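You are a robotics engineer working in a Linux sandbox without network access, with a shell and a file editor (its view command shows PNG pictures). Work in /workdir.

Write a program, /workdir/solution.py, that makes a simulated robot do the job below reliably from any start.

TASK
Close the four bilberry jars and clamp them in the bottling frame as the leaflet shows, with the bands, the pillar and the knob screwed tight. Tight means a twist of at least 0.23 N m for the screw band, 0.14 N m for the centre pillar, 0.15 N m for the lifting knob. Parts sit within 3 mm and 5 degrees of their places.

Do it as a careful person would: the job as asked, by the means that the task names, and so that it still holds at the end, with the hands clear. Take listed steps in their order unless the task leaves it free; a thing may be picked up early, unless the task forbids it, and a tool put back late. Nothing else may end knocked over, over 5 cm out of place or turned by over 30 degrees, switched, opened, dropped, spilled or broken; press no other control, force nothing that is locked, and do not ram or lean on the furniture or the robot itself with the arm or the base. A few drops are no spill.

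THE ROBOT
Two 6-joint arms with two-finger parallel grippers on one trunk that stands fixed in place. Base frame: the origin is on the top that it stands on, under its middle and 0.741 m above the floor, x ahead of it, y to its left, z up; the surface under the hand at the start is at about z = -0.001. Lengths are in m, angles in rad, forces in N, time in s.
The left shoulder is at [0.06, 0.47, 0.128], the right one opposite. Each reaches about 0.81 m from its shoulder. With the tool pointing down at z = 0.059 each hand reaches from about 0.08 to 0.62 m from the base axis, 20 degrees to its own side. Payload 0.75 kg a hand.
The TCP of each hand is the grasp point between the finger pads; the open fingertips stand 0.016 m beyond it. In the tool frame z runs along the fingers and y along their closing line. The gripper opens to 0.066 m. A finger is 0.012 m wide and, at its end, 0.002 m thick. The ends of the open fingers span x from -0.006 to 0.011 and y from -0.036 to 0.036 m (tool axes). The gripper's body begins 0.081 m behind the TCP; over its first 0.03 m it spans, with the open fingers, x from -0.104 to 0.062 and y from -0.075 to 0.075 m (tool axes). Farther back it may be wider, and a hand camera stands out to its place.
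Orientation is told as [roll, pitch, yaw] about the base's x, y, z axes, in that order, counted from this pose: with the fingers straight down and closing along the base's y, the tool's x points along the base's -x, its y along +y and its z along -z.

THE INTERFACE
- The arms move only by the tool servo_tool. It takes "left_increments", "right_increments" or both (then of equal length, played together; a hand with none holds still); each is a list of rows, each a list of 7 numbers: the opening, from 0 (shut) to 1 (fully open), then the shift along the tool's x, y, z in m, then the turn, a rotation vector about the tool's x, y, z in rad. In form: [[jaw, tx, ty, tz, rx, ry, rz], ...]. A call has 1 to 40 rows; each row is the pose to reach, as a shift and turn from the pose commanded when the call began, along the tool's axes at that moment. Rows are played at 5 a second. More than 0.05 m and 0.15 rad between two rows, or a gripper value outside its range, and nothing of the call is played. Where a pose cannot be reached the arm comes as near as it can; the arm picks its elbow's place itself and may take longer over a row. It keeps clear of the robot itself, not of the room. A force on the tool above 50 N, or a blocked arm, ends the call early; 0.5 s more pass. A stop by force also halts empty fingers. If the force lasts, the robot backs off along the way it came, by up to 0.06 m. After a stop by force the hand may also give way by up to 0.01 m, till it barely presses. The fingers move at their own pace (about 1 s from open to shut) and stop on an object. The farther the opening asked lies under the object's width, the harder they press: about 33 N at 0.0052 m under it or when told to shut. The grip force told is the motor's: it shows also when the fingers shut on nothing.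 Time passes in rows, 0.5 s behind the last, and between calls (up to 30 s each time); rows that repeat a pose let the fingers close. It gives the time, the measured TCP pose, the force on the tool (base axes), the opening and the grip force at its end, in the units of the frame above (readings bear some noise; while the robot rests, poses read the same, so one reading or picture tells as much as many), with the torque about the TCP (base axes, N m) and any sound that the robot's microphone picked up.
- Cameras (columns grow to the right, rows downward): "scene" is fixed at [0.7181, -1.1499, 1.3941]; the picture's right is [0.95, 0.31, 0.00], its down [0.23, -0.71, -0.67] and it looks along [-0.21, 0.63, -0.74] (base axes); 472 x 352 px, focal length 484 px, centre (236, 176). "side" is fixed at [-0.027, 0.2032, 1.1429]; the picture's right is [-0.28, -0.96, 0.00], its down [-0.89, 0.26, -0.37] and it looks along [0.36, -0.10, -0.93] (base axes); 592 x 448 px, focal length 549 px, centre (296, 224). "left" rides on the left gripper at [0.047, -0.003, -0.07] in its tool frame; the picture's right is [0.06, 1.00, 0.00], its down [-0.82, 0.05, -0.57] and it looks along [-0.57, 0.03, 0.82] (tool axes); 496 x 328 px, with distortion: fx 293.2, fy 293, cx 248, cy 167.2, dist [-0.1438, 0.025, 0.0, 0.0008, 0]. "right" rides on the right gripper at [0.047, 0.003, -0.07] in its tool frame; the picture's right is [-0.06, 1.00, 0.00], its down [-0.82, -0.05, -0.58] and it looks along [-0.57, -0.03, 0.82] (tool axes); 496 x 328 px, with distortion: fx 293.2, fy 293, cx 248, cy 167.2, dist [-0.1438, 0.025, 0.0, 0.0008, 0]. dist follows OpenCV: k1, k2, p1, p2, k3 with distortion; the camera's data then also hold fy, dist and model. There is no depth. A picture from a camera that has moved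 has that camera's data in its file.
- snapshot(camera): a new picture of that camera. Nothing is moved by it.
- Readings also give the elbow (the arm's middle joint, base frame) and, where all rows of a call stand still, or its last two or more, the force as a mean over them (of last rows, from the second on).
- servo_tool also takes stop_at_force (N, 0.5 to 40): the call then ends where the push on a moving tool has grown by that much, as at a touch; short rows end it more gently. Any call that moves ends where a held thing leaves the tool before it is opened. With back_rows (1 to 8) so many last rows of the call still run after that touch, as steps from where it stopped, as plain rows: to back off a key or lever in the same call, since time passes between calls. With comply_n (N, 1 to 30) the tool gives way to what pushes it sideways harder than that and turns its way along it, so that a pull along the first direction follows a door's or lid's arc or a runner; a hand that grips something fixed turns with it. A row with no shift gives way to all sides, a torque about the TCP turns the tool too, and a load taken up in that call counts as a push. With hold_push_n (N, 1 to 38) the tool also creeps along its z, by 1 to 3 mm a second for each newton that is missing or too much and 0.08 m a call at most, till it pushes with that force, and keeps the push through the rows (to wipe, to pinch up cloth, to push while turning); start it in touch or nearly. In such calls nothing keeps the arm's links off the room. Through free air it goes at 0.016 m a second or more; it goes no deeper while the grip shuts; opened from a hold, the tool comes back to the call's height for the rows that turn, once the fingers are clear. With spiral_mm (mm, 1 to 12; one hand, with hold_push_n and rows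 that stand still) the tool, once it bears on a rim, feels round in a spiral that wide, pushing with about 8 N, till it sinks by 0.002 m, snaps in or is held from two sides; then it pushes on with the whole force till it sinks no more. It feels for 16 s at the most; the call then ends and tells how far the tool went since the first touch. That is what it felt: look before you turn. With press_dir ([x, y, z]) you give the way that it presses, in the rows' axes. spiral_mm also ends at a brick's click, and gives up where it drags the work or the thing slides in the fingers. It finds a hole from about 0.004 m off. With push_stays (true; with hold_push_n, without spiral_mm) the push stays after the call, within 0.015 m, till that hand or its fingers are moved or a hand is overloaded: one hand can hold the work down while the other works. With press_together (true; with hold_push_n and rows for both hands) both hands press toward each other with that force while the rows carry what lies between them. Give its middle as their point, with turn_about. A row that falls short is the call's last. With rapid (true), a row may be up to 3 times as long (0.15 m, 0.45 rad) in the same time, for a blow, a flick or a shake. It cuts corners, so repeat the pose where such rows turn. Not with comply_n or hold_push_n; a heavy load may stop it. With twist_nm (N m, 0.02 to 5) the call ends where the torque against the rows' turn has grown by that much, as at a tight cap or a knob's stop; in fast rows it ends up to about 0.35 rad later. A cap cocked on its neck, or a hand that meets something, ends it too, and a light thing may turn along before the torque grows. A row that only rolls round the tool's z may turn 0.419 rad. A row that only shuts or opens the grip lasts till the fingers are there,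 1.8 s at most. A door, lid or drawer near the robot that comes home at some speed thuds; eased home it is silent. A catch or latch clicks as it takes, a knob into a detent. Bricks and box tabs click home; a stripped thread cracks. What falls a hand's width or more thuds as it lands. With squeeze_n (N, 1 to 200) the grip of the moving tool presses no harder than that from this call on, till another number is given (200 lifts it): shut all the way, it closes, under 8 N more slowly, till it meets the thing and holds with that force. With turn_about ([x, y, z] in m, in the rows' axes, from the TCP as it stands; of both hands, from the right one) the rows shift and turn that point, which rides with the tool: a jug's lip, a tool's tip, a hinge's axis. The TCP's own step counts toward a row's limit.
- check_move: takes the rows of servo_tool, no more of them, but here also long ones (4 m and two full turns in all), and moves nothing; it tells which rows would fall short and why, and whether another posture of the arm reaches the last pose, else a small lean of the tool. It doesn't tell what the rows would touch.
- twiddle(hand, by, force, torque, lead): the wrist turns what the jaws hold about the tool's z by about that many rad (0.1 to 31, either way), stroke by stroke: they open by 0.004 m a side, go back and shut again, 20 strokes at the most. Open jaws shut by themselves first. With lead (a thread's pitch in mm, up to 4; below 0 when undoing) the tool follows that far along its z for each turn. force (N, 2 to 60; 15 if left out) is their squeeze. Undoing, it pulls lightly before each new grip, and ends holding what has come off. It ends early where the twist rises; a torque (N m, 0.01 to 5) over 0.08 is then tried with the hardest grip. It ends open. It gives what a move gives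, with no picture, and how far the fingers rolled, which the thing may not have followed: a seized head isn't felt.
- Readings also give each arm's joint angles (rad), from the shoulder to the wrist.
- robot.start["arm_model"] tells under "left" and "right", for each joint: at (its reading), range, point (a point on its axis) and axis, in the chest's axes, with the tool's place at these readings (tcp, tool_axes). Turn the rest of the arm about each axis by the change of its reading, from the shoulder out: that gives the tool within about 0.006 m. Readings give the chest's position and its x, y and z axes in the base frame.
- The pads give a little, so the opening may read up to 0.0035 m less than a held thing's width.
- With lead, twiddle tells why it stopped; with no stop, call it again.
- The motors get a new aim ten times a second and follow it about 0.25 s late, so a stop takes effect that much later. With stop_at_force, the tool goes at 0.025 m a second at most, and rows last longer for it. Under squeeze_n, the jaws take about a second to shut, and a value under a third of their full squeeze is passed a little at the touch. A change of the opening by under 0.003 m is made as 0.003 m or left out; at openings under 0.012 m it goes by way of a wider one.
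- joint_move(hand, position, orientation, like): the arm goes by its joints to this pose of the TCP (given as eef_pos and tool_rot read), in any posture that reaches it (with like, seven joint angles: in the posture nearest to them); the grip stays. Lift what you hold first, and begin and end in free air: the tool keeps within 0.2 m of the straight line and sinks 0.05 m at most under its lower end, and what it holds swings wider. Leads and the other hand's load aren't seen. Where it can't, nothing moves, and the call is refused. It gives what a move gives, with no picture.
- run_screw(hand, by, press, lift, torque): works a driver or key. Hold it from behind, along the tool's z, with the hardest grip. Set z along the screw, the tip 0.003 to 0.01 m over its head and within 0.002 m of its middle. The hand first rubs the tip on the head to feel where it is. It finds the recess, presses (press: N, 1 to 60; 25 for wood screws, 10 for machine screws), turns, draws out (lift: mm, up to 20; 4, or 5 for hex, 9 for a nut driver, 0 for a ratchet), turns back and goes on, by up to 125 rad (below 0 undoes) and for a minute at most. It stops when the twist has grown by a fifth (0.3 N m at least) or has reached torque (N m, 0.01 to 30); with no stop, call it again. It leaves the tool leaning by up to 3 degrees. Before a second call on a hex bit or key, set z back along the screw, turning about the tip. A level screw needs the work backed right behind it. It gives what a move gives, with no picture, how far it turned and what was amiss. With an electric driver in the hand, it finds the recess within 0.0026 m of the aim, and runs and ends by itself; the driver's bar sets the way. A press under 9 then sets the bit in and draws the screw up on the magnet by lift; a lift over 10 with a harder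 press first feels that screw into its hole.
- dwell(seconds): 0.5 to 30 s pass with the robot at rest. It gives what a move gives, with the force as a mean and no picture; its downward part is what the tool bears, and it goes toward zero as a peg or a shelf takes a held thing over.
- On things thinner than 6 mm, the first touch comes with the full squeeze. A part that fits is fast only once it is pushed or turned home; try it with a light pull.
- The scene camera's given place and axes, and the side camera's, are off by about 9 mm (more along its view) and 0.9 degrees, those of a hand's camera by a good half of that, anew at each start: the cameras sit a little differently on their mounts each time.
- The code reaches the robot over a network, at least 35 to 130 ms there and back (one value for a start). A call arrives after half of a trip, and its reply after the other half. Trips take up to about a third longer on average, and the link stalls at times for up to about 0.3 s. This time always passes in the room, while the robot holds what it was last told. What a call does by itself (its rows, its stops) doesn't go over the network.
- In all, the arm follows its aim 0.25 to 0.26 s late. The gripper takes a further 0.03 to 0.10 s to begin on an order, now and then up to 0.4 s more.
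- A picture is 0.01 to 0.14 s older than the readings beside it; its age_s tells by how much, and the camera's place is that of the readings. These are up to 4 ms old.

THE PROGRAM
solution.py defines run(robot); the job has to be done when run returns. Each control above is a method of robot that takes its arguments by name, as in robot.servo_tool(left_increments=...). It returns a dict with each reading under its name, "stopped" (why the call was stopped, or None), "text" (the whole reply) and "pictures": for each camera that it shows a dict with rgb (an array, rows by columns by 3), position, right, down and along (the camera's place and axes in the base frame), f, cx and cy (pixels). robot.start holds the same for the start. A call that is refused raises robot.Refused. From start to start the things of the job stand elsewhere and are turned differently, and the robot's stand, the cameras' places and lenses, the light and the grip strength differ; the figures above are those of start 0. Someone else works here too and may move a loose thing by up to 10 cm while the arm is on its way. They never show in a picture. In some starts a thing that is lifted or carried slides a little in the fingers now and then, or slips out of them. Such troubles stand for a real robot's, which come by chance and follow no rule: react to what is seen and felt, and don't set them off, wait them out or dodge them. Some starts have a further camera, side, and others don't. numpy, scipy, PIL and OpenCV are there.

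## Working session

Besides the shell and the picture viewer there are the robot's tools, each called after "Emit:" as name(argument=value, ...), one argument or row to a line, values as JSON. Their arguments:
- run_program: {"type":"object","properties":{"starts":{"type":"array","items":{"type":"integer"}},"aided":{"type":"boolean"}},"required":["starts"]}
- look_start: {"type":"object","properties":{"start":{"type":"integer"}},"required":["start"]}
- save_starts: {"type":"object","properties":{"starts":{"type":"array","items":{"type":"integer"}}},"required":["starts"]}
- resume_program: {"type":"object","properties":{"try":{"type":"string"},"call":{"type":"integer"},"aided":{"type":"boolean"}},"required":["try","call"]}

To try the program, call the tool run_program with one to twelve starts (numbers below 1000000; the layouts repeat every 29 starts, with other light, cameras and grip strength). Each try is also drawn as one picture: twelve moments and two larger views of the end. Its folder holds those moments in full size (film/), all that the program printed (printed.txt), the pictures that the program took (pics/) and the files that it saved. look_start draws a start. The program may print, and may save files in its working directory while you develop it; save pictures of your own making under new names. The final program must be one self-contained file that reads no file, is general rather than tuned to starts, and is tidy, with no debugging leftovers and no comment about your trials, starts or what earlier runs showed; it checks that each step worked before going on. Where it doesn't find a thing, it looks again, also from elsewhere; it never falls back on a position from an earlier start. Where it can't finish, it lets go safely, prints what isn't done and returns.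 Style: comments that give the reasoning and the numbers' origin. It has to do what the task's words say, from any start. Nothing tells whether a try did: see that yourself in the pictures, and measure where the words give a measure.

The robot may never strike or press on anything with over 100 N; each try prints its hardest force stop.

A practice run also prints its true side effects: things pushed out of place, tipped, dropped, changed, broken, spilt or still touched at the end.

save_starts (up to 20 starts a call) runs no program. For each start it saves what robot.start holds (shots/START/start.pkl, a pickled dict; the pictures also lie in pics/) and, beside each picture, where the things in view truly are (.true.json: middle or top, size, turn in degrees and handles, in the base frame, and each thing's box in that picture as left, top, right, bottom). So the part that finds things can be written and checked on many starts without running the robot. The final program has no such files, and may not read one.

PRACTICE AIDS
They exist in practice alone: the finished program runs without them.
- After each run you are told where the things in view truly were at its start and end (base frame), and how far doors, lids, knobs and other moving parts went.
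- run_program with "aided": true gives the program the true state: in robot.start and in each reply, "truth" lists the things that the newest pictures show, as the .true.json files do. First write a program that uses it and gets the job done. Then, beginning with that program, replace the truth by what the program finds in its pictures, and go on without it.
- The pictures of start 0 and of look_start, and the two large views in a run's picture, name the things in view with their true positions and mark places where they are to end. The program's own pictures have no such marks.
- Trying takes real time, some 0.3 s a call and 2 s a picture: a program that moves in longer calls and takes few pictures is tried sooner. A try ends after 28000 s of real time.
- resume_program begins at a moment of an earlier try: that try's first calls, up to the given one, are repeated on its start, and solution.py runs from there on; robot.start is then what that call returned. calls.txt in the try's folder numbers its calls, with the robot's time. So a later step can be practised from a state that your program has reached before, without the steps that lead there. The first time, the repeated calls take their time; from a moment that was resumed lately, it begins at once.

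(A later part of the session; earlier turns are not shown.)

Emit:
run_program(
  starts=[87,88,89,91,92,93,94,97,99,100,104,105],
  aided=true,
)

```text
start 87: the program ran to its end; ended at 2022 s after 1032 calls; force stops 0; side effects: none; picture: runs/044_start87/film.png
truly, at the start (base frame, m): bottling frame middle [0.336, 0.044, 0.022], turned -77.0 degrees; bilberry jar middle [0.097, 0.101, 0.039], turned -65.0 degrees; sealing ring middle [0.311, -0.131, 0.025], turned -82.0 degrees; glass disc middle [0.398, -0.201, 0.005], turned -79.0 degrees; bilberry jar middle [0.37, 0.318, 0.039], turned 172.0 degrees; sealing ring middle [0.384, -0.12, 0.025], turned -82.0 degrees; glass disc middle [0.136, -0.07, 0.005], turned -42.0 degrees; bilberry jar middle [0.463, 0.28, 0.039], turned -136.0 degrees; sealing ring middle [0.458, -0.109, 0.025], turned -82.0 degrees; glass disc middle [0.35, -0.382, 0.005], turned -72.0 degrees; bilberry jar middle [0.172, 0.299, 0.039], turned -47.0 degrees; sealing ring middle [0.531, -0.099, 0.025], turned -82.0 degrees; glass disc middle [0.551, -0.341, 0.005], turned -145.0 degrees; keeper plate middle [0.283, 0.486, 0.01], turned 81.0 degrees; screw band middle [0.438, -0.327, 0.009], turned 119.0 degrees; screw band middle [0.172, -0.173, 0.009], turned -28.0 degrees
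truly, at the end (base frame, m): bottling frame middle [0.331, 0.046, 0.022], turned -83.0 degrees; bilberry jar middle [0.282, -0.016, 0.046], turned -84.0 degrees; sealing ring middle [0.381, 0.108, 0.086], turned 11.0 degrees; glass disc middle [0.282, -0.017, 0.086], turned -118.0 degrees; bilberry jar middle [0.381, 0.108, 0.046], turned 95.0 degrees; sealing ring middle [0.282, -0.016, 0.086], turned -75.0 degrees; glass disc middle [0.38, 0.108, 0.086], turned -21.0 degrees; bilberry jar middle [0.393, -0.004, 0.046], turned -173.0 degrees; sealing ring middle [0.392, -0.004, 0.086], turned -60.0 degrees; glass disc middle [0.393, -0.004, 0.086], turned -35.0 degrees; bilberry jar middle [0.269, 0.095, 0.046], turned -85.0 degrees; sealing ring middle [0.27, 0.095, 0.086], turned 180.0 degrees; glass disc middle [0.269, 0.095, 0.086], turned -96.0 degrees; keeper plate middle [0.331, 0.046, 0.107], turned 2.0 degrees; screw band middle [0.393, -0.004, 0.085], turned -162.0 degrees; screw band middle [0.282, -0.016, 0.085], turned -58.0 degrees

start 88: the program ran to its end; ended at 2112 s after 979 calls; force stops 0; side effects: none; picture: runs/044_start88/film.png
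truly, at the start (base frame, m): bottling frame middle [0.236, 0.095, 0.018], turned -171.0 degrees; bilberry jar middle [0.396, 0.354, 0.036], turned -115.0 degrees; sealing ring middle [0.233, -0.083, 0.021], turned -97.0 degrees; glass disc middle [0.119, -0.07, 0.001], turned 112.0 degrees; bilberry jar middle [0.195, 0.328, 0.036], turned 53.0 degrees; sealing ring middle [0.306, -0.092, 0.021], turned -97.0 degrees; glass disc middle [0.213, -0.21, 0.001], turned -129.0 degrees; bilberry jar middle [0.509, 0.389, 0.036], turned 122.0 degrees; sealing ring middle [0.38, -0.1, 0.021], turned -97.0 degrees; glass disc middle [0.482, -0.021, 0.001], turned -20.0 degrees; bilberry jar middle [0.429, 0.221, 0.036], turned 69.0 degrees; sealing ring middle [0.453, -0.109, 0.021], turned -97.0 degrees; glass disc middle [0.399, -0.357, 0.001], turned -169.0 degrees; keeper plate middle [0.522, 0.566, 0.006], turned -168.0 degrees; screw band middle [0.321, -0.183, 0.005], turned -98.0 degrees; screw band middle [0.249, -0.342, 0.005], turned -133.0 degrees
truly, at the end (base frame, m): bottling frame middle [0.236, 0.097, 0.018], turned -171.0 degrees; bilberry jar middle [0.283, 0.161, 0.043], turned -171.0 degrees; sealing ring middle [0.172, 0.144, 0.082], turned 156.0 degrees; glass disc middle [0.172, 0.144, 0.083], turned 110.0 degrees; bilberry jar middle [0.299, 0.05, 0.043], turned 7.0 degrees; sealing ring middle [0.282, 0.161, 0.082], turned 36.0 degrees; glass disc middle [0.19, 0.034, 0.083], turned -111.0 degrees; bilberry jar middle [0.189, 0.034, 0.043], turned 7.0 degrees; sealing ring middle [0.189, 0.034, 0.082], turned -11.0 degrees; glass disc middle [0.282, 0.162, 0.083], turned -21.0 degrees; bilberry jar middle [0.172, 0.144, 0.043], turned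 7.0 degrees; sealing ring middle [0.299, 0.051, 0.082], turned -177.0 degrees; glass disc middle [0.299, 0.051, 0.083], turned -131.0 degrees; keeper plate middle [0.236, 0.097, 0.104], turned 95.0 degrees; screw band middle [0.189, 0.034, 0.081], turned -92.0 degrees; screw band middle [0.299, 0.05, 0.081], turned -35.0 degrees

start 89: the program ran to its end; ended at 1954 s after 959 calls; force stops 0; side effects: none; picture: runs/044_start89/film.png
truly, at the start (base frame, m): bottling frame middle [0.362, -0.022, 0.014], turned -75.0 degrees; bilberry jar middle [0.137, 0.062, 0.031], turned 15.0 degrees; sealing ring middle [0.324, -0.185, 0.017], turned -81.0 degrees; glass disc middle [0.223, -0.193, -0.003], turned -38.0 degrees; bilberry jar middle [0.421, 0.236, 0.031], turned 3.0 degrees; sealing ring middle [0.397, -0.174, 0.017], turned -81.0 degrees; glass disc middle [0.519, 0.018, -0.003], turned -141.0 degrees; bilberry jar middle [0.131, 0.181, 0.031], turned 29.0 degrees; sealing ring middle [0.47, -0.163, 0.017], turned -81.0 degrees; glass disc middle [0.149, -0.081, -0.003], turned 21.0 degrees; bilberry jar middle [0.263, 0.189, 0.031], turned 161.0 degrees; sealing ring middle [0.543, -0.151, 0.017], turned -81.0 degrees; glass disc middle [0.328, -0.292, -0.003], turned -149.0 degrees; keeper plate middle [0.26, 0.434, 0.002], turned 109.0 degrees; screw band middle [0.581, -0.427, 0.001], turned 65.0 degrees; screw band middle [0.482, -0.476, 0.001], turned -90.0 degrees
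truly, at the end (base frame, m): bottling frame middle [0.361, -0.023, 0.014], turned -75.0 degrees; bilberry jar middle [0.43, -0.063, 0.038], turned -77.0 degrees; sealing ring middle [0.43, -0.063, 0.077], turned 154.0 degrees; glass disc middle [0.293, 0.016, 0.078], turned -43.0 degrees; bilberry jar middle [0.401, 0.045, 0.038], turned -77.0 degrees; sealing ring middle [0.293, 0.017, 0.077], turned 7.0 degrees; glass disc middle [0.401, 0.045, 0.078], turned -160.0 degrees; bilberry jar middle [0.322, -0.092, 0.038], turned 15.0 degrees; sealing ring middle [0.321, -0.092, 0.077], turned 137.0 degrees; glass disc middle [0.322, -0.092, 0.078], turned 6.0 degrees; bilberry jar middle [0.293, 0.017, 0.038], turned 103.0 degrees; sealing ring middle [0.401, 0.045, 0.077], turned 97.0 degrees; glass disc middle [0.43, -0.063, 0.078], turned -136.0 degrees; keeper plate middle [0.361, -0.023, 0.099], turned 170.0 degrees; screw band middle [0.43, -0.063, 0.076], turned 102.0 degrees; screw band middle [0.293, 0.017, 0.076], turned -40.0 degrees

start 91: the program ran to its end; ended at 2115 s after 1016 calls; force stops 0; side effects: none; picture: runs/044_start91/film.png
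truly, at the start (base frame, m): bottling frame middle [0.179, 0.089, 0.02], turned -91.0 degrees; bilberry jar middle [0.532, 0.18, 0.038], turned -91.0 degrees; sealing ring middle [0.27, -0.112, 0.023], turned -97.0 degrees; glass disc middle [0.237, -0.284, 0.003], turned -38.0 degrees; bilberry jar middle [0.331, 0.282, 0.038], turned -76.0 degrees; sealing ring middle [0.343, -0.121, 0.023], turned -97.0 degrees; glass disc middle [0.455, -0.425, 0.003], turned -20.0 degrees; bilberry jar middle [0.339, -0.013, 0.038], turned 69.0 degrees; sealing ring middle [0.417, -0.13, 0.023], turned -97.0 degrees; glass disc middle [0.293, -0.369, 0.003], turned -89.0 degrees; bilberry jar middle [0.441, 0.245, 0.038], turned 53.0 degrees; sealing ring middle [0.49, -0.139, 0.023], turned -97.0 degrees; glass disc middle [0.149, -0.123, 0.003], turned -22.0 degrees; keeper plate middle [0.415, 0.5, 0.008], turned 115.0 degrees; screw band middle [0.6, -0.406, 0.007], turned -172.0 degrees; screw band middle [0.424, -0.312, 0.007], turned 76.0 degrees
truly, at the end (base frame, m): bottling frame middle [0.179, 0.091, 0.02], turned -91.0 degrees; bilberry jar middle [0.122, 0.036, 0.045], turned 178.0 degrees; sealing ring middle [0.235, 0.146, 0.084], turned -54.0 degrees; glass disc middle [0.122, 0.035, 0.085], turned -11.0 degrees; bilberry jar middle [0.124, 0.148, 0.045], turned -92.0 degrees; sealing ring middle [0.121, 0.036, 0.084], turned 34.0 degrees; glass disc middle [0.123, 0.148, 0.085], turned 54.0 degrees; bilberry jar middle [0.234, 0.034, 0.045], turned 88.0 degrees; sealing ring middle [0.233, 0.034, 0.084], turned -9.0 degrees; glass disc middle [0.233, 0.034, 0.085], turned -46.0 degrees; bilberry jar middle [0.236, 0.146, 0.045], turned -2.0 degrees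; sealing ring middle [0.124, 0.148, 0.084], turned 123.0 degrees; glass disc middle [0.235, 0.146, 0.085], turned -8.0 degrees; keeper plate middle [0.178, 0.092, 0.106], turned 13.0 degrees; screw band middle [0.236, 0.146, 0.083], turned 152.0 degrees; screw band middle [0.122, 0.036, 0.083], turned 130.0 degrees

start 92: the program ran to its end; ended at 2070 s after 1016 calls; force stops 0; side effects: none; picture: runs/044_start92/film.png
truly, at the start (base frame, m): bottling frame middle [0.293, 0.127, 0.015], turned -95.0 degrees; bilberry jar middle [0.117, 0.165, 0.033], turned 148.0 degrees; sealing ring middle [0.221, -0.027, 0.018], turned -93.0 degrees; glass disc middle [0.522, -0.207, -0.002], turned 57.0 degrees; bilberry jar middle [0.334, 0.405, 0.033], turned 160.0 degrees; sealing ring middle [0.295, -0.031, 0.018], turned -93.0 degrees; glass disc middle [0.265, -0.114, -0.002], turned 140.0 degrees; bilberry jar middle [0.131, -0.06, 0.033], turned 126.0 degrees; sealing ring middle [0.369, -0.035, 0.018], turned -93.0 degrees; glass disc middle [0.332, -0.339, -0.002], turned 1.0 degrees; bilberry jar middle [0.404, 0.321, 0.033], turned 90.0 degrees; sealing ring middle [0.443, -0.039, 0.018], turned -93.0 degrees; glass disc middle [0.278, -0.249, -0.002], turned -2.0 degrees; keeper plate middle [0.321, 0.606, 0.003], turned -132.0 degrees; screw band middle [0.449, -0.335, 0.002], turned -58.0 degrees; screw band middle [0.158, -0.187, 0.002], turned -45.0 degrees
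truly, at the end (base frame, m): bottling frame middle [0.292, 0.128, 0.015], turned -95.0 degrees; bilberry jar middle [0.241, 0.188, 0.04], turned 174.0 degrees; sealing ring middle [0.353, 0.179, 0.079], turned -155.0 degrees; glass disc middle [0.241, 0.189, 0.08], turned 145.0 degrees; bilberry jar middle [0.353, 0.179, 0.04], turned 85.0 degrees; sealing ring middle [0.241, 0.188, 0.079], turned -143.0 degrees; glass disc middle [0.353, 0.179, 0.08], turned 152.0 degrees; bilberry jar middle [0.344, 0.067, 0.04], turned 85.0 degrees; sealing ring middle [0.344, 0.067, 0.079], turned 8.0 degrees; glass disc middle [0.232, 0.076, 0.08], turned 45.0 degrees; bilberry jar middle [0.232, 0.076, 0.04], turned 84.0 degrees; sealing ring middle [0.232, 0.077, 0.079], turned 71.0 degrees; glass disc middle [0.344, 0.067, 0.08], turned 13.0 degrees; keeper plate middle [0.292, 0.128, 0.101], turned 112.0 degrees; screw band middle [0.344, 0.067, 0.078], turned 38.0 degrees; screw band middle [0.232, 0.076, 0.078], turned -25.0 degrees

start 93: the program ran to its end; ended at 2073 s after 997 calls; force stops 0; side effects: none; picture: runs/044_start93/film.png
truly, at the start (base frame, m): bottling frame middle [0.347, 0.08, 0.013], turned -87.0 degrees; bilberry jar middle [0.389, 0.38, 0.031], turned 142.0 degrees; sealing ring middle [0.305, -0.086, 0.016], turned -87.0 degrees; glass disc middle [0.226, -0.077, -0.004], turned -106.0 degrees; bilberry jar middle [0.125, 0.17, 0.031], turned -173.0 degrees; sealing ring middle [0.379, -0.083, 0.016], turned -87.0 degrees; glass disc middle [0.33, -0.169, -0.004], turned -103.0 degrees; bilberry jar middle [0.511, 0.142, 0.031], turned -165.0 degrees; sealing ring middle [0.453, -0.08, 0.016], turned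 -87.0 degrees; glass disc middle [0.57, -0.271, -0.004], turned 1.0 degrees; bilberry jar middle [0.294, 0.293, 0.031], turned -15.0 degrees; sealing ring middle [0.527, -0.076, 0.016], turned -87.0 degrees; glass disc middle [0.638, -0.146, -0.004], turned -108.0 degrees; keeper plate middle [0.343, 0.608, 0.001], turned -180.0 degrees; screw band middle [0.377, -0.265, 0.0], turned -82.0 degrees; screw band middle [0.158, -0.166, 0.0], turned -131.0 degrees
truly, at the end (base frame, m): bottling frame middle [0.346, 0.081, 0.013], turned -87.0 degrees; bilberry jar middle [0.398, 0.14, 0.038], turned 93.0 degrees; glass disc middle [0.399, 0.14, 0.078], turned -174.0 degrees; bilberry jar middle [0.286, 0.133, 0.038], turned -178.0 degrees; glass disc middle [0.293, 0.021, 0.078], turned -136.0 degrees; bilberry jar middle [0.405, 0.028, 0.038], turned -177.0 degrees; glass disc middle [0.405, 0.029, 0.078], turned 31.0 degrees; bilberry jar middle [0.293, 0.022, 0.038], turned -88.0 degrees; sealing ring middle [0.286, 0.133, 0.077], turned 135.0 degrees; glass disc middle [0.286, 0.134, 0.078], turned -95.0 degrees; keeper plate middle [0.345, 0.081, 0.099], turned 67.0 degrees; screw band middle [0.405, 0.028, 0.076], turned -29.0 degrees; screw band middle [0.398, 0.14, 0.076], turned 97.0 degrees; screw band middle [0.293, 0.022, 0.076], turned 84.0 degrees; screw band middle [0.286, 0.133, 0.076], turned -146.0 degrees; centre pillar middle [0.346, 0.081, 0.073], turned -110.0 degrees

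start 94: the program ran to its end; ended at 1192 s after 625 calls; force stops 6, the hardest at 64 N; side effects: none; picture: runs/044_start94/film.png
truly, at the start (base frame, m): bottling frame middle [0.321, -0.019, 0.022], turned -82.0 degrees; bilberry jar middle [0.1, 0.241, 0.039], turned 43.0 degrees; sealing ring middle [0.296, -0.191, 0.025], turned -78.0 degrees; glass disc middle [0.427, -0.424, 0.005], turned -169.0 degrees; bilberry jar middle [0.132, 0.073, 0.039], turned 168.0 degrees; sealing ring middle [0.368, -0.175, 0.025], turned -78.0 degrees; glass disc middle [0.526, -0.36, 0.005], turned -5.0 degrees; bilberry jar middle [0.489, 0.014, 0.039], turned 20.0 degrees; sealing ring middle [0.441, -0.159, 0.025], turned -78.0 degrees; glass disc middle [0.117, -0.098, 0.005], turned 155.0 degrees; bilberry jar middle [0.33, 0.216, 0.039], turned -51.0 degrees; sealing ring middle [0.513, -0.144, 0.025], turned -78.0 degrees; glass disc middle [0.507, -0.276, 0.005], turned -94.0 degrees; keeper plate middle [0.326, 0.395, 0.01], turned 91.0 degrees; screw band middle [0.396, -0.28, 0.009], turned -77.0 degrees; screw band middle [0.152, -0.211, 0.009], turned -89.0 degrees
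truly, at the end (base frame, m): bottling frame middle [0.321, -0.019, 0.022], turned -82.0 degrees; bilberry jar middle [0.258, 0.029, 0.046], turned 8.0 degrees; sealing ring middle [0.259, 0.029, 0.086], turned 25.0 degrees; glass disc middle [0.427, -0.424, 0.005], turned -169.0 degrees; bilberry jar middle [0.033, -0.206, 0.039], turned 152.0 degrees; sealing ring middle [0.274, -0.083, 0.086], turned 26.0 degrees; glass disc middle [0.526, -0.36, 0.005], turned -5.0 degrees; bilberry jar middle [0.274, -0.083, 0.046], turned 8.0 degrees; sealing ring middle [0.033, -0.206, 0.079], turned 62.0 degrees; glass disc middle [0.117, -0.098, 0.005], turned 155.0 degrees; bilberry jar middle [0.369, 0.044, 0.046], turned -81.0 degrees; sealing ring middle [0.369, 0.044, 0.086], turned -135.0 degrees; glass disc middle [0.507, -0.276, 0.005], turned -94.0 degrees; keeper plate middle [0.326, 0.395, 0.01], turned 91.0 degrees; screw band middle [0.396, -0.28, 0.009], turned -77.0 degrees; screw band middle [0.152, -0.211, 0.009], turned -89.0 degrees

start 97: the program ran to its end; ended at 1983 s after 944 calls; force stops 0; side effects: none; picture: runs/044_start97/film.png
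truly, at the start (base frame, m): bottling frame middle [0.22, 0.073, 0.017], turned -71.0 degrees; bilberry jar middle [0.288, 0.282, 0.035], turned -88.0 degrees; sealing ring middle [0.307, -0.088, 0.02], turned -85.0 degrees; glass disc middle [0.403, 0.024, 0.0], turned -120.0 degrees; bilberry jar middle [0.116, 0.318, 0.035], turned 19.0 degrees; sealing ring middle [0.381, -0.082, 0.02], turned -85.0 degrees; glass disc middle [0.407, -0.335, 0.0], turned 78.0 degrees; bilberry jar middle [0.456, 0.219, 0.035], turned -12.0 degrees; sealing ring middle [0.455, -0.075, 0.02], turned -85.0 degrees; glass disc middle [0.165, -0.177, 0.0], turned -127.0 degrees; bilberry jar middle [0.45, 0.324, 0.035], turned 31.0 degrees; sealing ring middle [0.528, -0.069, 0.02], turned -85.0 degrees; glass disc middle [0.313, -0.17, 0.0], turned -94.0 degrees; keeper plate middle [0.283, 0.59, 0.005], turned 82.0 degrees; screw band middle [0.411, -0.161, 0.004], turned 20.0 degrees; screw band middle [0.523, -0.15, 0.004], turned 2.0 degrees
truly, at the end (base frame, m): bottling frame middle [0.218, 0.076, 0.017], turned -73.0 degrees; bilberry jar middle [0.148, 0.113, 0.042], turned -163.0 degrees; sealing ring middle [0.256, 0.146, 0.081], turned 16.0 degrees; glass disc middle [0.256, 0.146, 0.082], turned -132.0 degrees; bilberry jar middle [0.288, 0.039, 0.042], turned 17.0 degrees; sealing ring middle [0.181, 0.007, 0.081], turned -43.0 degrees; bilberry jar middle [0.255, 0.146, 0.042], turned 17.0 degrees; sealing ring middle [0.288, 0.04, 0.081], turned -30.0 degrees; glass disc middle [0.147, 0.114, 0.082], turned -131.0 degrees; bilberry jar middle [0.181, 0.006, 0.042], turned 17.0 degrees; sealing ring middle [0.148, 0.113, 0.081], turned 109.0 degrees; glass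 disc middle [0.289, 0.039, 0.082], turned -110.0 degrees; keeper plate middle [0.218, 0.077, 0.103], turned -28.0 degrees; screw band middle [0.181, 0.006, 0.08], turned -5.0 degrees; screw band middle [0.288, 0.039, 0.08], turned -24.0 degrees; screw band middle [0.147, 0.113, 0.08], turned -153.0 degrees

start 99: the program ran to its end; ended at 1942 s after 954 calls; force stops 0; side effects: none; picture: runs/044_start99/film.png
truly, at the start (base frame, m): bottling frame middle [0.351, 0.031, 0.019], turned -91.0 degrees; bilberry jar middle [0.163, 0.129, 0.037], turned 81.0 degrees; sealing ring middle [0.309, -0.198, 0.022], turned -81.0 degrees; glass disc middle [0.534, -0.384, 0.002], turned 20.0 degrees; bilberry jar middle [0.175, 0.271, 0.037], turned -44.0 degrees; sealing ring middle [0.382, -0.186, 0.022], turned -81.0 degrees; glass disc middle [0.445, -0.435, 0.002], turned -48.0 degrees; bilberry jar middle [0.269, 0.193, 0.037], turned 170.0 degrees; sealing ring middle [0.455, -0.174, 0.022], turned -81.0 degrees; glass disc middle [0.181, -0.173, 0.002], turned -14.0 degrees; bilberry jar middle [0.567, 0.27, 0.037], turned 32.0 degrees; sealing ring middle [0.528, -0.162, 0.022], turned -81.0 degrees; glass disc middle [0.508, 0.025, 0.002], turned 29.0 degrees; keeper plate middle [0.292, 0.451, 0.007], turned -75.0 degrees; screw band middle [0.477, -0.297, 0.006], turned 163.0 degrees; screw band middle [0.145, -0.269, 0.006], turned -29.0 degrees
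truly, at the end (base frame, m): bottling frame middle [0.352, 0.03, 0.019], turned -91.0 degrees; bilberry jar middle [0.294, -0.024, 0.044], turned 87.0 degrees; sealing ring middle [0.294, -0.024, 0.083], turned -26.0 degrees; glass disc middle [0.296, 0.088, 0.084], turned 78.0 degrees; bilberry jar middle [0.297, 0.088, 0.044], turned -93.0 degrees; sealing ring middle [0.407, -0.026, 0.083], turned -28.0 degrees; glass disc middle [0.294, -0.024, 0.084], turned 10.0 degrees; bilberry jar middle [0.409, 0.086, 0.044], turned 179.0 degrees; sealing ring middle [0.297, 0.088, 0.083], turned -8.0 degrees; glass disc middle [0.407, -0.026, 0.084], turned -32.0 degrees; bilberry jar middle [0.406, -0.027, 0.044], turned -3.0 degrees; sealing ring middle [0.409, 0.086, 0.083], turned -138.0 degrees; glass disc middle [0.409, 0.086, 0.084], turned 28.0 degrees; keeper plate middle [0.351, 0.031, 0.105], turned -162.0 degrees; screw band middle [0.297, 0.088, 0.082], turned -128.0 degrees; screw band middle [0.294, -0.024, 0.082], turned -36.0 degrees

start 100: the program ran to its end; ended at 1897 s after 925 calls; force stops 0; side effects: none; picture: runs/044_start100/film.png
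truly, at the start (base frame, m): bottling frame middle [0.315, 0.015, 0.021], turned -104.0 degrees; bilberry jar middle [0.251, 0.399, 0.038], turned 159.0 degrees; sealing ring middle [0.232, -0.135, 0.024], turned -108.0 degrees; glass disc middle [0.497, -0.315, 0.004], turned 136.0 degrees; bilberry jar middle [0.322, 0.286, 0.038], turned 123.0 degrees; sealing ring middle [0.302, -0.158, 0.024], turned -108.0 degrees; glass disc middle [0.243, -0.261, 0.004], turned 68.0 degrees; bilberry jar middle [0.469, 0.146, 0.038], turned 75.0 degrees; sealing ring middle [0.373, -0.181, 0.024], turned -108.0 degrees; glass disc middle [0.112, -0.307, 0.004], turned -145.0 degrees; bilberry jar middle [0.137, 0.239, 0.038], turned 171.0 degrees; sealing ring middle [0.443, -0.204, 0.024], turned -108.0 degrees; glass disc middle [0.402, -0.317, 0.004], turned 11.0 degrees; keeper plate middle [0.482, 0.42, 0.009], turned -102.0 degrees; screw band middle [0.196, -0.339, 0.008], turned -170.0 degrees; screw band middle [0.279, -0.368, 0.008], turned 25.0 degrees
truly, at the end (base frame, m): bottling frame middle [0.315, 0.015, 0.021], turned -104.0 degrees; bilberry jar middle [0.383, 0.056, 0.045], turned 165.0 degrees; sealing ring middle [0.383, 0.056, 0.084], turned 9.0 degrees; glass disc middle [0.383, 0.055, 0.085], turned -179.0 degrees; bilberry jar middle [0.247, -0.026, 0.045], turned 74.0 degrees; sealing ring middle [0.355, -0.053, 0.084], turned -22.0 degrees; glass disc middle [0.274, 0.084, 0.085], turned 97.0 degrees; bilberry jar middle [0.355, -0.053, 0.045], turned -15.0 degrees; sealing ring middle [0.247, -0.026, 0.084], turned -23.0 degrees; glass disc middle [0.247, -0.025, 0.085], turned -164.0 degrees; bilberry jar middle [0.274, 0.083, 0.045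], turned 165.0 degrees; sealing ring middle [0.274, 0.083, 0.084], turned 21.0 degrees; glass disc middle [0.355, -0.054, 0.085], turned 54.0 degrees; keeper plate middle [0.315, 0.015, 0.106], turned -118.0 degrees; screw band middle [0.355, -0.053, 0.083], turned -163.0 degrees; screw band middle [0.247, -0.026, 0.083], turned 60.0 degrees

start 104: the program ran to its end; ended at 2019 s after 964 calls; force stops 0; side effects: none; picture: runs/044_start104/film.png
truly, at the start (base frame, m): bottling frame middle [0.346, 0.07, 0.018], turned -84.0 degrees; bilberry jar middle [0.153, 0.311, 0.036], turned -141.0 degrees; sealing ring middle [0.316, -0.137, 0.021], turned -92.0 degrees; glass disc middle [0.179, 0.146, 0.001], turned -1.0 degrees; bilberry jar middle [0.553, 0.392, 0.036], turned -137.0 degrees; sealing ring middle [0.39, -0.139, 0.021], turned -92.0 degrees; glass disc middle [0.389, -0.241, 0.001], turned 32.0 degrees; bilberry jar middle [0.516, 0.031, 0.036], turned 36.0 degrees; sealing ring middle [0.464, -0.141, 0.021], turned -92.0 degrees; glass disc middle [0.429, -0.315, 0.001], turned 65.0 degrees; bilberry jar middle [0.315, 0.274, 0.036], turned 62.0 degrees; sealing ring middle [0.538, -0.143, 0.021], turned -92.0 degrees; glass disc middle [0.214, -0.209, 0.001], turned 157.0 degrees; keeper plate middle [0.294, 0.59, 0.006], turned -81.0 degrees; screw band middle [0.197, -0.334, 0.005], turned -2.0 degrees; screw band middle [0.101, -0.072, 0.005], turned -111.0 degrees
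truly, at the end (base frame, m): bottling frame middle [0.346, 0.071, 0.018], turned -84.0 degrees; bilberry jar middle [0.395, 0.132, 0.043], turned -175.0 degrees; sealing ring middle [0.396, 0.132, 0.082], turned 13.0 degrees; glass disc middle [0.396, 0.133, 0.083], turned -16.0 degrees; bilberry jar middle [0.296, 0.009, 0.043], turned 95.0 degrees; sealing ring middle [0.296, 0.009, 0.082], turned -4.0 degrees; glass disc middle [0.284, 0.12, 0.083], turned 75.0 degrees; bilberry jar middle [0.407, 0.021, 0.043], turned 5.0 degrees; sealing ring middle [0.407, 0.022, 0.082], turned 28.0 degrees; bilberry jar middle [0.284, 0.121, 0.043], turned 95.0 degrees; sealing ring middle [0.284, 0.121, 0.082], turned -17.0 degrees; glass disc middle [0.406, 0.021, 0.083], turned 155.0 degrees; keeper plate middle [0.345, 0.071, 0.104], turned 156.0 degrees; screw band middle [0.296, 0.009, 0.081], turned 4.0 degrees; screw band middle [0.284, 0.121, 0.081], turned 76.0 degrees; screw band middle [0.407, 0.021, 0.081], turned -147.0 degrees

start 105: the program ran to its end; ended at 1942 s after 957 calls; force stops 0; side effects: none; picture: runs/044_start105/film.png
truly, at the start (base frame, m): bottling frame middle [0.256, 0.095, 0.019], turned -7.0 degrees; bilberry jar middle [0.317, 0.36, 0.036], turned -9.0 degrees; sealing ring middle [0.228, -0.067, 0.022], turned -99.0 degrees; glass disc middle [0.174, -0.343, 0.002], turned 168.0 degrees; bilberry jar middle [0.519, 0.331, 0.036], turned -108.0 degrees; sealing ring middle [0.301, -0.078, 0.022], turned -99.0 degrees; glass disc middle [0.186, -0.144, 0.002], turned 100.0 degrees; bilberry jar middle [0.491, 0.218, 0.036], turned -6.0 degrees; sealing ring middle [0.374, -0.089, 0.022], turned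 -99.0 degrees; glass disc middle [0.101, -0.207, 0.002], turned 1.0 degrees; bilberry jar middle [0.218, 0.333, 0.036], turned -119.0 degrees; sealing ring middle [0.448, -0.1, 0.022], turned -99.0 degrees; glass disc middle [0.506, -0.298, 0.002], turned -166.0 degrees; keeper plate middle [0.293, 0.574, 0.007], turned 97.0 degrees; screw band middle [0.414, -0.316, 0.006], turned 82.0 degrees; screw band middle [0.306, -0.163, 0.006], turned -18.0 degrees
truly, at the end (base frame, m): bottling frame middle [0.255, 0.095, 0.019], turned -7.0 degrees; bilberry jar middle [0.318, 0.144, 0.043], turned -98.0 degrees; sealing ring middle [0.207, 0.158, 0.083], turned -132.0 degrees; bilberry jar middle [0.193, 0.047, 0.043], turned -98.0 degrees; glass disc middle [0.318, 0.143, 0.083], turned 143.0 degrees; bilberry jar middle [0.207, 0.158, 0.043], turned -8.0 degrees; sealing ring middle [0.193, 0.047, 0.083], turned -92.0 degrees; glass disc middle [0.303, 0.033, 0.083], turned -14.0 degrees; bilberry jar middle [0.304, 0.033, 0.043], turned 172.0 degrees; sealing ring middle [0.304, 0.033, 0.083], turned 107.0 degrees; glass disc middle [0.206, 0.158, 0.083], turned -122.0 degrees; keeper plate middle [0.256, 0.095, 0.104], turned -12.0 degrees; screw band middle [0.304, 0.033, 0.082], turned 102.0 degrees; screw band middle [0.193, 0.047, 0.082], turned -173.0 degrees; screw band middle [0.207, 0.158, 0.082], turned 171.0 degrees; screw band middle [0.318, 0.144, 0.082], turned -117.0 degrees
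```

```bash
cd /workdir; ./lr 044
grep -v "centre\|lower\|  pose" runs/044_start94/log.txt | awk '$1>=48 && $1<=260' | grep -v "SAVED\|found" | cut -c1-190 | head -90
```

```text
100 J J J J R R R R D D D D Bs B B B I Ps K DONE 923
104 J J [116 jar needs another grip] J J R R R R D D D D B B B B I P Ks DONE 962
105 J J [107 jar needs another grip] J J [177 fingers did not close properly on ring] R R R R D D D D B B B Bs I P Kss DONE 955
87 J J [114 jar is not where it was] ? J J R R R R D D D D B B B B I P K DONE 1030
88 J J J J R R R R D [416 disc is not where it was] ? D D D B B Bs Bs I P K DONE 977
89 J J J Js R R R R [404 disc is not where it was] ? D D D D B B B Bs Is P K DONE 957
91 J J J J R R R R D D D D B B B [715 band is not where it was] ? B I P K DONE 1014
92 J J J J R [244 ring is not where it was] ? R R R D D D D B B B B I P [930 lifting knob slipped out of fingers] ? ? ? ? ? FATAL 1015 <run_path>.Stuck: a lifting knob was not found
93 J J J J R R R R D D D D B B B B I P K DONE 995
94 Jss J J J R R [341 ring sits askew] [351 fingers did not close properly on ring] [367 fingers did not close properly on ring] [383 fingers did not close properly on ring] [420 ring is not where it was] ? R [488 ring is not where it was] ? ? [550 ring is not where it was] ? ? ? ? FATAL 624 <run_path>.Stuck: a sealing ring was not found
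97 Js J J J R [228 fingers did not close properly on ring] R R R D D D D Bs B B Bs I P K DONE 942
99 J J J J R R R R D D D D B B B B I P Ksss DONE 952
 49 ===== jar left lean 0.4 cost 4.798 [487.11  14.26  79.68] [272.02 -82.74  86.68]
 53 SEE 1 take jar sup 0.57 seen 1.00 d [ 1.91 -0.07 -2.14] [28.53 -0.47 66.47]
 55 SEE 2 take jar sup 0.78 seen 0.68 d [-1.69  0.76  1.81] [-16.72   0.48 -37.98]
 59   shut [-0.49  0.22 -0.04] [ 8. -7.  2.] 0.0519 33.2
 62 SEE 3 held jar sup 0.66 seen 0.94 d [0.02 0.37 0.43] [  2.77 -10.97  -3.86]
 62 SEE 4 frame bottling frame sup 0.96 seen 0.28 d [ 0.41  0.3  -0.38] [-0.53  0.07  0.22]
 71   STIR 0.004
 73   STIR 0.006
 81   ex 0.2
 82 SEE 5 frame bottling frame sup 0.89 seen 0.27 d [-0.48 -0.1  -0.3 ] [-1.14 -0.87 -2.57]
 82 SEE 6 set jar sup 0.72 seen 0.84 d [0.31 0.06 1.91] [ -3.34 -17.76  -6.54]
 82   RESULT jar [ 0.17 -0.51 -1.86] tilt 1.0 sup 0.72 | TRUE off 1 top 88 tilt 0 fr -82 [321. -19.]
 82   PUT jar | TRUE off 1 top 88 tilt 0 fr -82 [321. -19.]
 82 ===== jar right lean 0.05 cost 0.8548 [130.06  73.23  79.68] [383.14 -66.24  87.2 ]
 86 SEE 7 take jar sup 0.86 seen 1.00 d [ 0.73 -0.29 -0.45] [-0.12 -0.01 -2.35]
 88 SEE 8 take jar sup 0.83 seen 0.88 d [-0.31 -0.01 -0.41] [ 0.25 -0.01  4.58]
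 95   shut [ 2.44 -0.47 -0.97] [-1. -6.  0.] 0.0515 33
 98 SEE 9 held jar sup 0.71 seen 0.96 d [ 0.38 -0.33  0.14] [-1.49 -2.31  0.75]
 98 SEE 10 frame bottling frame sup 1.00 seen 0.12 d [ 0.17 -0.49 -0.18] [ 0.09 -0.07  1.42]
112   ex 0.4
113 SEE 11 frame bottling frame sup 0.98 seen 0.18 d [ 0.07  0.24 -0.68] [-0.07 -0.53  0.74]
113 SEE 12 set jar sup 0.75 seen 1.00 d [ 0.46 -0.42  0.19] [-3.11 -7.84 -4.26]
113   RESULT jar [-0.38 -0.48 -0.22] tilt 0.5 sup 0.75 | TRUE off 1 top 88 tilt 0 fr -82 [321. -19.]
113   PUT jar | TRUE off 1 top 88 tilt 0 fr -82 [321. -19.]
113 ===== jar left lean 0.05 cost 0.3726 [327.7  215.92  79.68] [366.65  44.16  87.39]
117 SEE 13 take jar sup 0.80 seen 1.00 d [ 0.84 -0.24  0.38] [ 3.44  0.17 59.15]
119 SEE 14 take jar sup 0.81 seen 1.00 d [ 0.14  0.52 -0.15] [-0.46 -0.03 -9.26]
125   shut [ 0.43  0.53 -0.27] [-0.  2. -0.] 0.0515 32.4
128 SEE 15 held jar sup 0.67 seen 0.96 d [ 0.05  0.37 -0.46] [-0.11 -9.31 -1.7 ]
128 SEE 16 frame bottling frame sup 0.82 seen 0.19 d [-0.54 -0.66  0.04] [-0.2  -0.05  3.98]
143   ex 0.4
144 SEE 17 frame bottling frame sup 0.91 seen 0.58 d [ 0.56  0.84 -1.05] [-0.23  0.27 -4.21]
144 SEE 18 set jar sup 0.70 seen 1.00 d [0.82 0.07 0.7 ] [ -1.11  -5.   -11.23]
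144   RESULT jar [-0.04  0.79 -0.74] tilt 0.3 sup 0.70 | TRUE off 2 top 88 tilt 0 fr -82 [321. -19.]
144   PUT jar | TRUE off 3 top 88 tilt 0 fr -82 [321. -19.]
144 ===== jar left lean 0 cost 0.2258 [ 97.67 240.2   79.68] [255.97  28.1   87.72]
146 SEE 19 take jar sup 0.83 seen 1.00 d [0.81 0.49 0.78] [-0.05  0.08 19.33]
148 SEE 20 take jar sup 0.81 seen 1.00 d [ 0.31 -0.17 -0.3 ] [  0.09  -0.03 -18.05]
155   shut [ 0.68 -0.04 -0.47] [0. 0. 0.] 0.0515 32.4
158 SEE 21 held jar sup 0.69 seen 0.96 d [ 0.01 -0.85 -0.44] [ 2.64 -4.35  0.87]
158 SEE 22 frame bottling frame sup 0.94 seen 0.13 d [ 0.73  0.02 -0.27] [-0.21  0.33  1.47]
174   ex 0.0
175 SEE 23 frame bottling frame sup 0.98 seen 0.40 d [-0.41  0.16 -0.6 ] [ 0.48 -0.39 -1.08]
175 SEE 24 set jar sup 0.62 seen 1.00 d [ 0.92 -0.36  0.45] [-6.24 -1.73 -9.18]
175   RESULT jar [-0.5   0.84 -0.46] tilt 0.4 sup 0.62 | TRUE off 1 top 88 tilt 0 fr -82 [321. -19.]
175   PUT jar | TRUE off 1 top 88 tilt 0 fr -82 [321. -19.]
175 ===== sealing ring right lean 0 cost 1.866 [ 367.34 -175.64   26.18] [  62.   -202.      2.68]
179 SEE 25 take sealing ring sup 0.87 seen 1.00 d [ 0.96  0.08 -0.47] [0. 0. 0.]
181 SEE 26 take sealing ring sup 0.95 seen 1.00 d [-0.04 -0.15  0.08] [0. 0. 0.]
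191   shut [ 0.55 -0.67  2.97] [ 0.  1. -1.] 0.0446 0
200 SEE 27 shed sealing ring sup 0.85 seen 1.00 d [3.06 1.54 0.3 ] [  1.45 -12.55   0.09]
204 ===== sealing ring right lean 0 cost 0.0926 [  62.23 -205.42    2.68] [272.29 -82.37  88.33]
206 SEE 28 take sealing ring sup 0.95 seen 1.00 d [-0.47  0.2   0.42] [0. 0. 0.]
208 SEE 29 take sealing ring sup 0.96 seen 0.71 d [ 0.52  0.16 -0.36] [0. 0. 0.]
214   shut [ 0.69  1.04 -0.6 ] [0. 2. 2.] 0.0036 16.9
217 SEE 30 held sealing ring sup 0.95 seen 0.51 d [ 1.7   0.56 -0.55] [ 2.17 45.23  0.  ]
217 SEE 31 frame bottling frame sup 0.89 seen 0.24 d [ 0.81 -0.14 -0.55] [0.06 0.02 1.27]
217 SEE 32 target jar sup 0.79 seen 0.56 d [ 0.15 -0.08 -0.15] [0. 0. 0.]
231   ex -1.4
232 SEE 33 frame bottling frame sup 0.97 seen 0.36 d [-0.01  0.05 -0.48] [0.09 0.98 0.52]
232 SEE 34 set sealing ring sup 0.99 seen 1.00 d [ 0.65 -0.93  0.44] [ 3.47 16.33  0.67]
232   RESULT sealing ring [ 0.71 -0.83 -0.52] tilt 1.0 sup 0.99 | TRUE off 0 top 1 tilt 0 fr -82 [321. -19.]
232   PUT sealing ring | TRUE off 0 top 1 tilt 0 fr -82 [321. -19.]
232 ===== sealing ring right lean 0 cost 0.5488 [ 295.01 -191.61   26.18] [  62.   -202.      2.68]
234 SEE 35 take sealing ring sup 0.94 seen 1.00 d [ 1.45 -0.56 -0.86] [0. 0. 0.]
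236 SEE 36 take sealing ring sup 1.00 seen 1.00 d [-0.29 -0.    0.66] [0. 0. 0.]
245   shut [0.16 0.03 2.49] [ 0.  1. -2.] 0.0452 1.3
255 SEE 37 shed sealing ring sup 0.90 seen 1.00 d [1.61 3.15 0.27] [-4.15 -8.9  -0.02]
259 ===== sealing ring right lean 0.05 cost 0.4844 [  60.07 -204.96    2.68] [256.1   27.81  88.12]
```

```bash
cd /workdir; grep -v "centre\|SAVED\|found\| frame " runs/044_start94/log.txt | awk '$1>=316 && $1<=422' | cut -c1-150 | head -80; grep -v "centre\|SAVED" runs/044_start92/log.txt | awk '$1>=910 && $1<=1015' | cut -c1-170 | head -50
```

```text
317 SEE 49 take sealing ring sup 0.94 seen 0.70 d [ 0.16  0.07 -0.42] [0. 0. 0.]
321     lower 8.411 0.8463 0.5344
322     lower 2.5 0.7567 8.062
324   shut [-1.12 -0.29 -0.8 ] [1. 2. 0.] 0.0029 16.4
327 SEE 50 held sealing ring sup 0.92 seen 0.50 d [-0.15  0.62 -0.45] [ 3.97 44.5   0.  ]
327 SEE 52 target jar sup 0.80 seen 0.50 d [ 0.98 -0.35  0.02] [0. 0. 0.]
330     lower 9 1.901 0.2687
331     lower 2.5 1.393 0.2418
332     lower 2.5 -0.1117 1.344
333     lower 2.5 -0.539 5.267
333   pose [ 1.43 -2.33  2.13] tilt [ 40. -29.] F [-6. -6.  5.] w 0.003
334   pose [ 0.53 -1.36  1.62] tilt [ 46. -28.] F [-5. -6.  1.] w 0.003
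338   ex -1.1
339 SEE 54 set sealing ring sup 0.91 seen 1.00 d [-0.79  4.86 -0.78] [ 99.02  17.53 -10.  ]
339   RESULT sealing ring [-3.81  2.99  1.19] tilt 5.8 sup 0.91 | TRUE off 4 top 6 tilt 6 fr -82 [321. -19.]
341 SEE 56 set sealing ring sup 0.96 seen 1.00 d [-0.92  4.51 -0.11] [ 99.24  13.86 -10.63]
341   RESULT sealing ring [-3.45  3.01  0.53] tilt 5.8 sup 0.96 | TRUE off 4 top 6 tilt 6 fr -82 [321. -19.]
341 TROUBLE the sealing ring sits askew
341 ===== sealing ring right lean 0.05 cost 0.3829 [379.07 -64.91  89.12] [  62.   -154.      2.68]
343 SEE 57 take sealing ring sup 0.98 seen 0.63 d [-0.21  0.19 -0.11] [0. 0. 0.]
345 SEE 58 take sealing ring sup 0.88 seen 0.54 d [ 0.21 -0.08 -0.18] [0. 0. 0.]
347     lower 7.776 1.696 0
348     lower 2.5 -1.587 0.5147
349     lower 2.5 -6.954 0.2229
351   shut [ 1.45 -0.99  6.88] [ 0.  0. -0.] 0.0074 26.3
351 TROUBLE the fingers did not close properly on the sealing ring
355 ===== sealing ring right lean 0.05 cost 0.3836 [378.98 -64.85  89.41] [  62.   -154.      2.68]
357 SEE 59 take sealing ring sup 0.96 seen 0.69 d [-0.11 -0.76  0.01] [0. 0. 0.]
359 SEE 60 take sealing ring sup 0.90 seen 0.40 d [-0.22 -0.07  0.88] [0. 0. 0.]
361     lower 7.75 2.276 0
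362     lower 2.5 0.581 0
363     lower 2.5 -2.604 0
364     lower 2.5 -2.906 0
365     lower 2.5 -8.377 0
367   shut [ 2.5  -0.76  8.06] [1. 1. 1.] 0.0078 18.8
367 TROUBLE the fingers did not close properly on the sealing ring
371 ===== sealing ring right lean 0.05 cost 0.3836 [379.83 -65.18  88.53] [  62.   -154.      2.68]
373 SEE 61 take sealing ring sup 0.90 seen 0.63 d [ 0.67 -0.75 -0.64] [0. 0. 0.]
375 SEE 62 take sealing ring sup 0.88 seen 0.41 d [-0.42 -0.15  0.47] [0. 0. 0.]
378     lower 4.581 0.9967 0
379     lower 2.5 -1.192 0.1569
380     lower 2.5 -2.684 0.2868
381     lower 2.5 -7.359 0.07899
383   shut [ 1.1  -0.09  8.23] [8. 8. 5.] 0.0072 25.7
383 TROUBLE the fingers did not close properly on the sealing ring
387 ===== sealing ring right lean 0.05 cost 0.3817 [380.28 -65.99  88.69] [  62.   -154.      2.68]
389 SEE 63 take sealing ring sup 0.92 seen 0.68 d [ 0.21  0.33 -0.61] [0. 0. 0.]
391 SEE 64 take sealing ring sup 0.87 seen 0.40 d [-0.45 -0.28  0.57] [0. 0. 0.]
394     lower 6.317 1.138 0
395     lower 2.5 -0.3567 0.251
396     lower 2.5 -2.136 0.4358
397     lower 2.5 -6.599 0
399   shut [ 1.11 -0.58  6.67] [3. 5. 0.] 0.007 25.7
401    [servo_tool] stopped in row 30 (right hand): the force on the tool passed its limit at 64 N (the readings are from after the stop) | STOP
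403    [servo_tool] stopped in row 16 (right hand): the force on the tool passed its limit at 60 N (the readings are from after the stop) | STOP
405    [servo_tool] stopped in row 16 (right hand): the force on the tool passed its limit at 61 N (the readings are from after the stop) | STOP
408    [servo_tool] stopped in row 6 (right hand): the force on the tool passed its limit at 60 N (the readings are from after the stop) | STOP
410    [servo_tool] stopped in row 4 (right hand): the force on the tool passed its limit at 62 N (the readings are from after the stop) | STOP
411    [servo_tool] stopped in row 13 (right hand): the force on the tool passed its limit at 64 N (the readings are from after the stop) | STOP
413     lower 9 58.35 4.991
413   pose [10.78 -1.27 66.08] tilt [  23. -116.] F [ 3. -1. 11.] w 0.0046
413   pose [10.78 -1.27 66.08] tilt [  23. -116.] F [ 3. -1. 11.] w 0.0046
417 ===== sealing ring right lean 0.05 cost 0.3951 [  62.   -154.      2.68] [382.52 -67.92  88.59]
420 SEE 65 take sealing ring sup 0.45 seen 1.00 d [ 8.23 15.59  2.96] [-405.4   454.79   15.22]
420 TROUBLE the sealing ring is not where it was
420 SEARCH sealing ring False [  62.   -154.      2.68]
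912   ex -0.7
913 SEE 134 frame bottling frame sup 0.00 seen 0.00 d [0. 0. 0.] [0. 0. 0.]
913 SEE 135 set keeper plate sup 0.84 seen 0.72 d [ 0.84 -0.42  0.97] [ 1.32 -5.61 -0.08]
913   RESULT keeper plate [-0.41  0.84 -0.98] tilt 0.3 sup 0.84 | TRUE off 0 top 120 tilt 0 fr -95 [292. 128.]
913   PUT keeper plate | TRUE off 0 top 120 tilt 0 fr -95 [292. 128.]
913 ===== lifting knob left lean 0 cost 11.83 [466.32 115.51  16.68] [298.56 126.82 136.28]
915 SEE 136 take lifting knob sup 0.84 seen 1.00 d [ 2.6  -1.21 -0.02] [0. 0. 0.]
917 SEE 137 take lifting knob sup 0.79 seen 1.00 d [-2.12  0.38  0.22] [0. 0. 0.]
920     lower 6.34 3.441 0
921     lower 3.441 2.452 0.767
922     lower 2.452 -3.177 0.4784
926     lower 8 4.358 0.1136
927     lower 4.358 -1.342 0
929   shut [-0.12  0.03  1.58] [-1.  2.  0.] 0.0386 17.9
930    [servo_tool] stopped in row 10 (left hand): the held thing left the tool | STOP
930 TROUBLE the lifting knob slipped out of the fingers
934 SEARCH lifting knob False [466.68 115.73  64.86]
941 SEARCH lifting knob False [467.15 115.98  16.48]
947   found lifting knob 0.3096 0.7234 [453.71  88.6   16.68]
993 SEARCH lifting knob False [454.    90.    16.68]
1001 SEARCH lifting knob False [ 126.   -358.     16.68]
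1009 SEARCH lifting knob False [  30.   -358.     16.68]
1015 FATAL Traceback (most recent call last):
```

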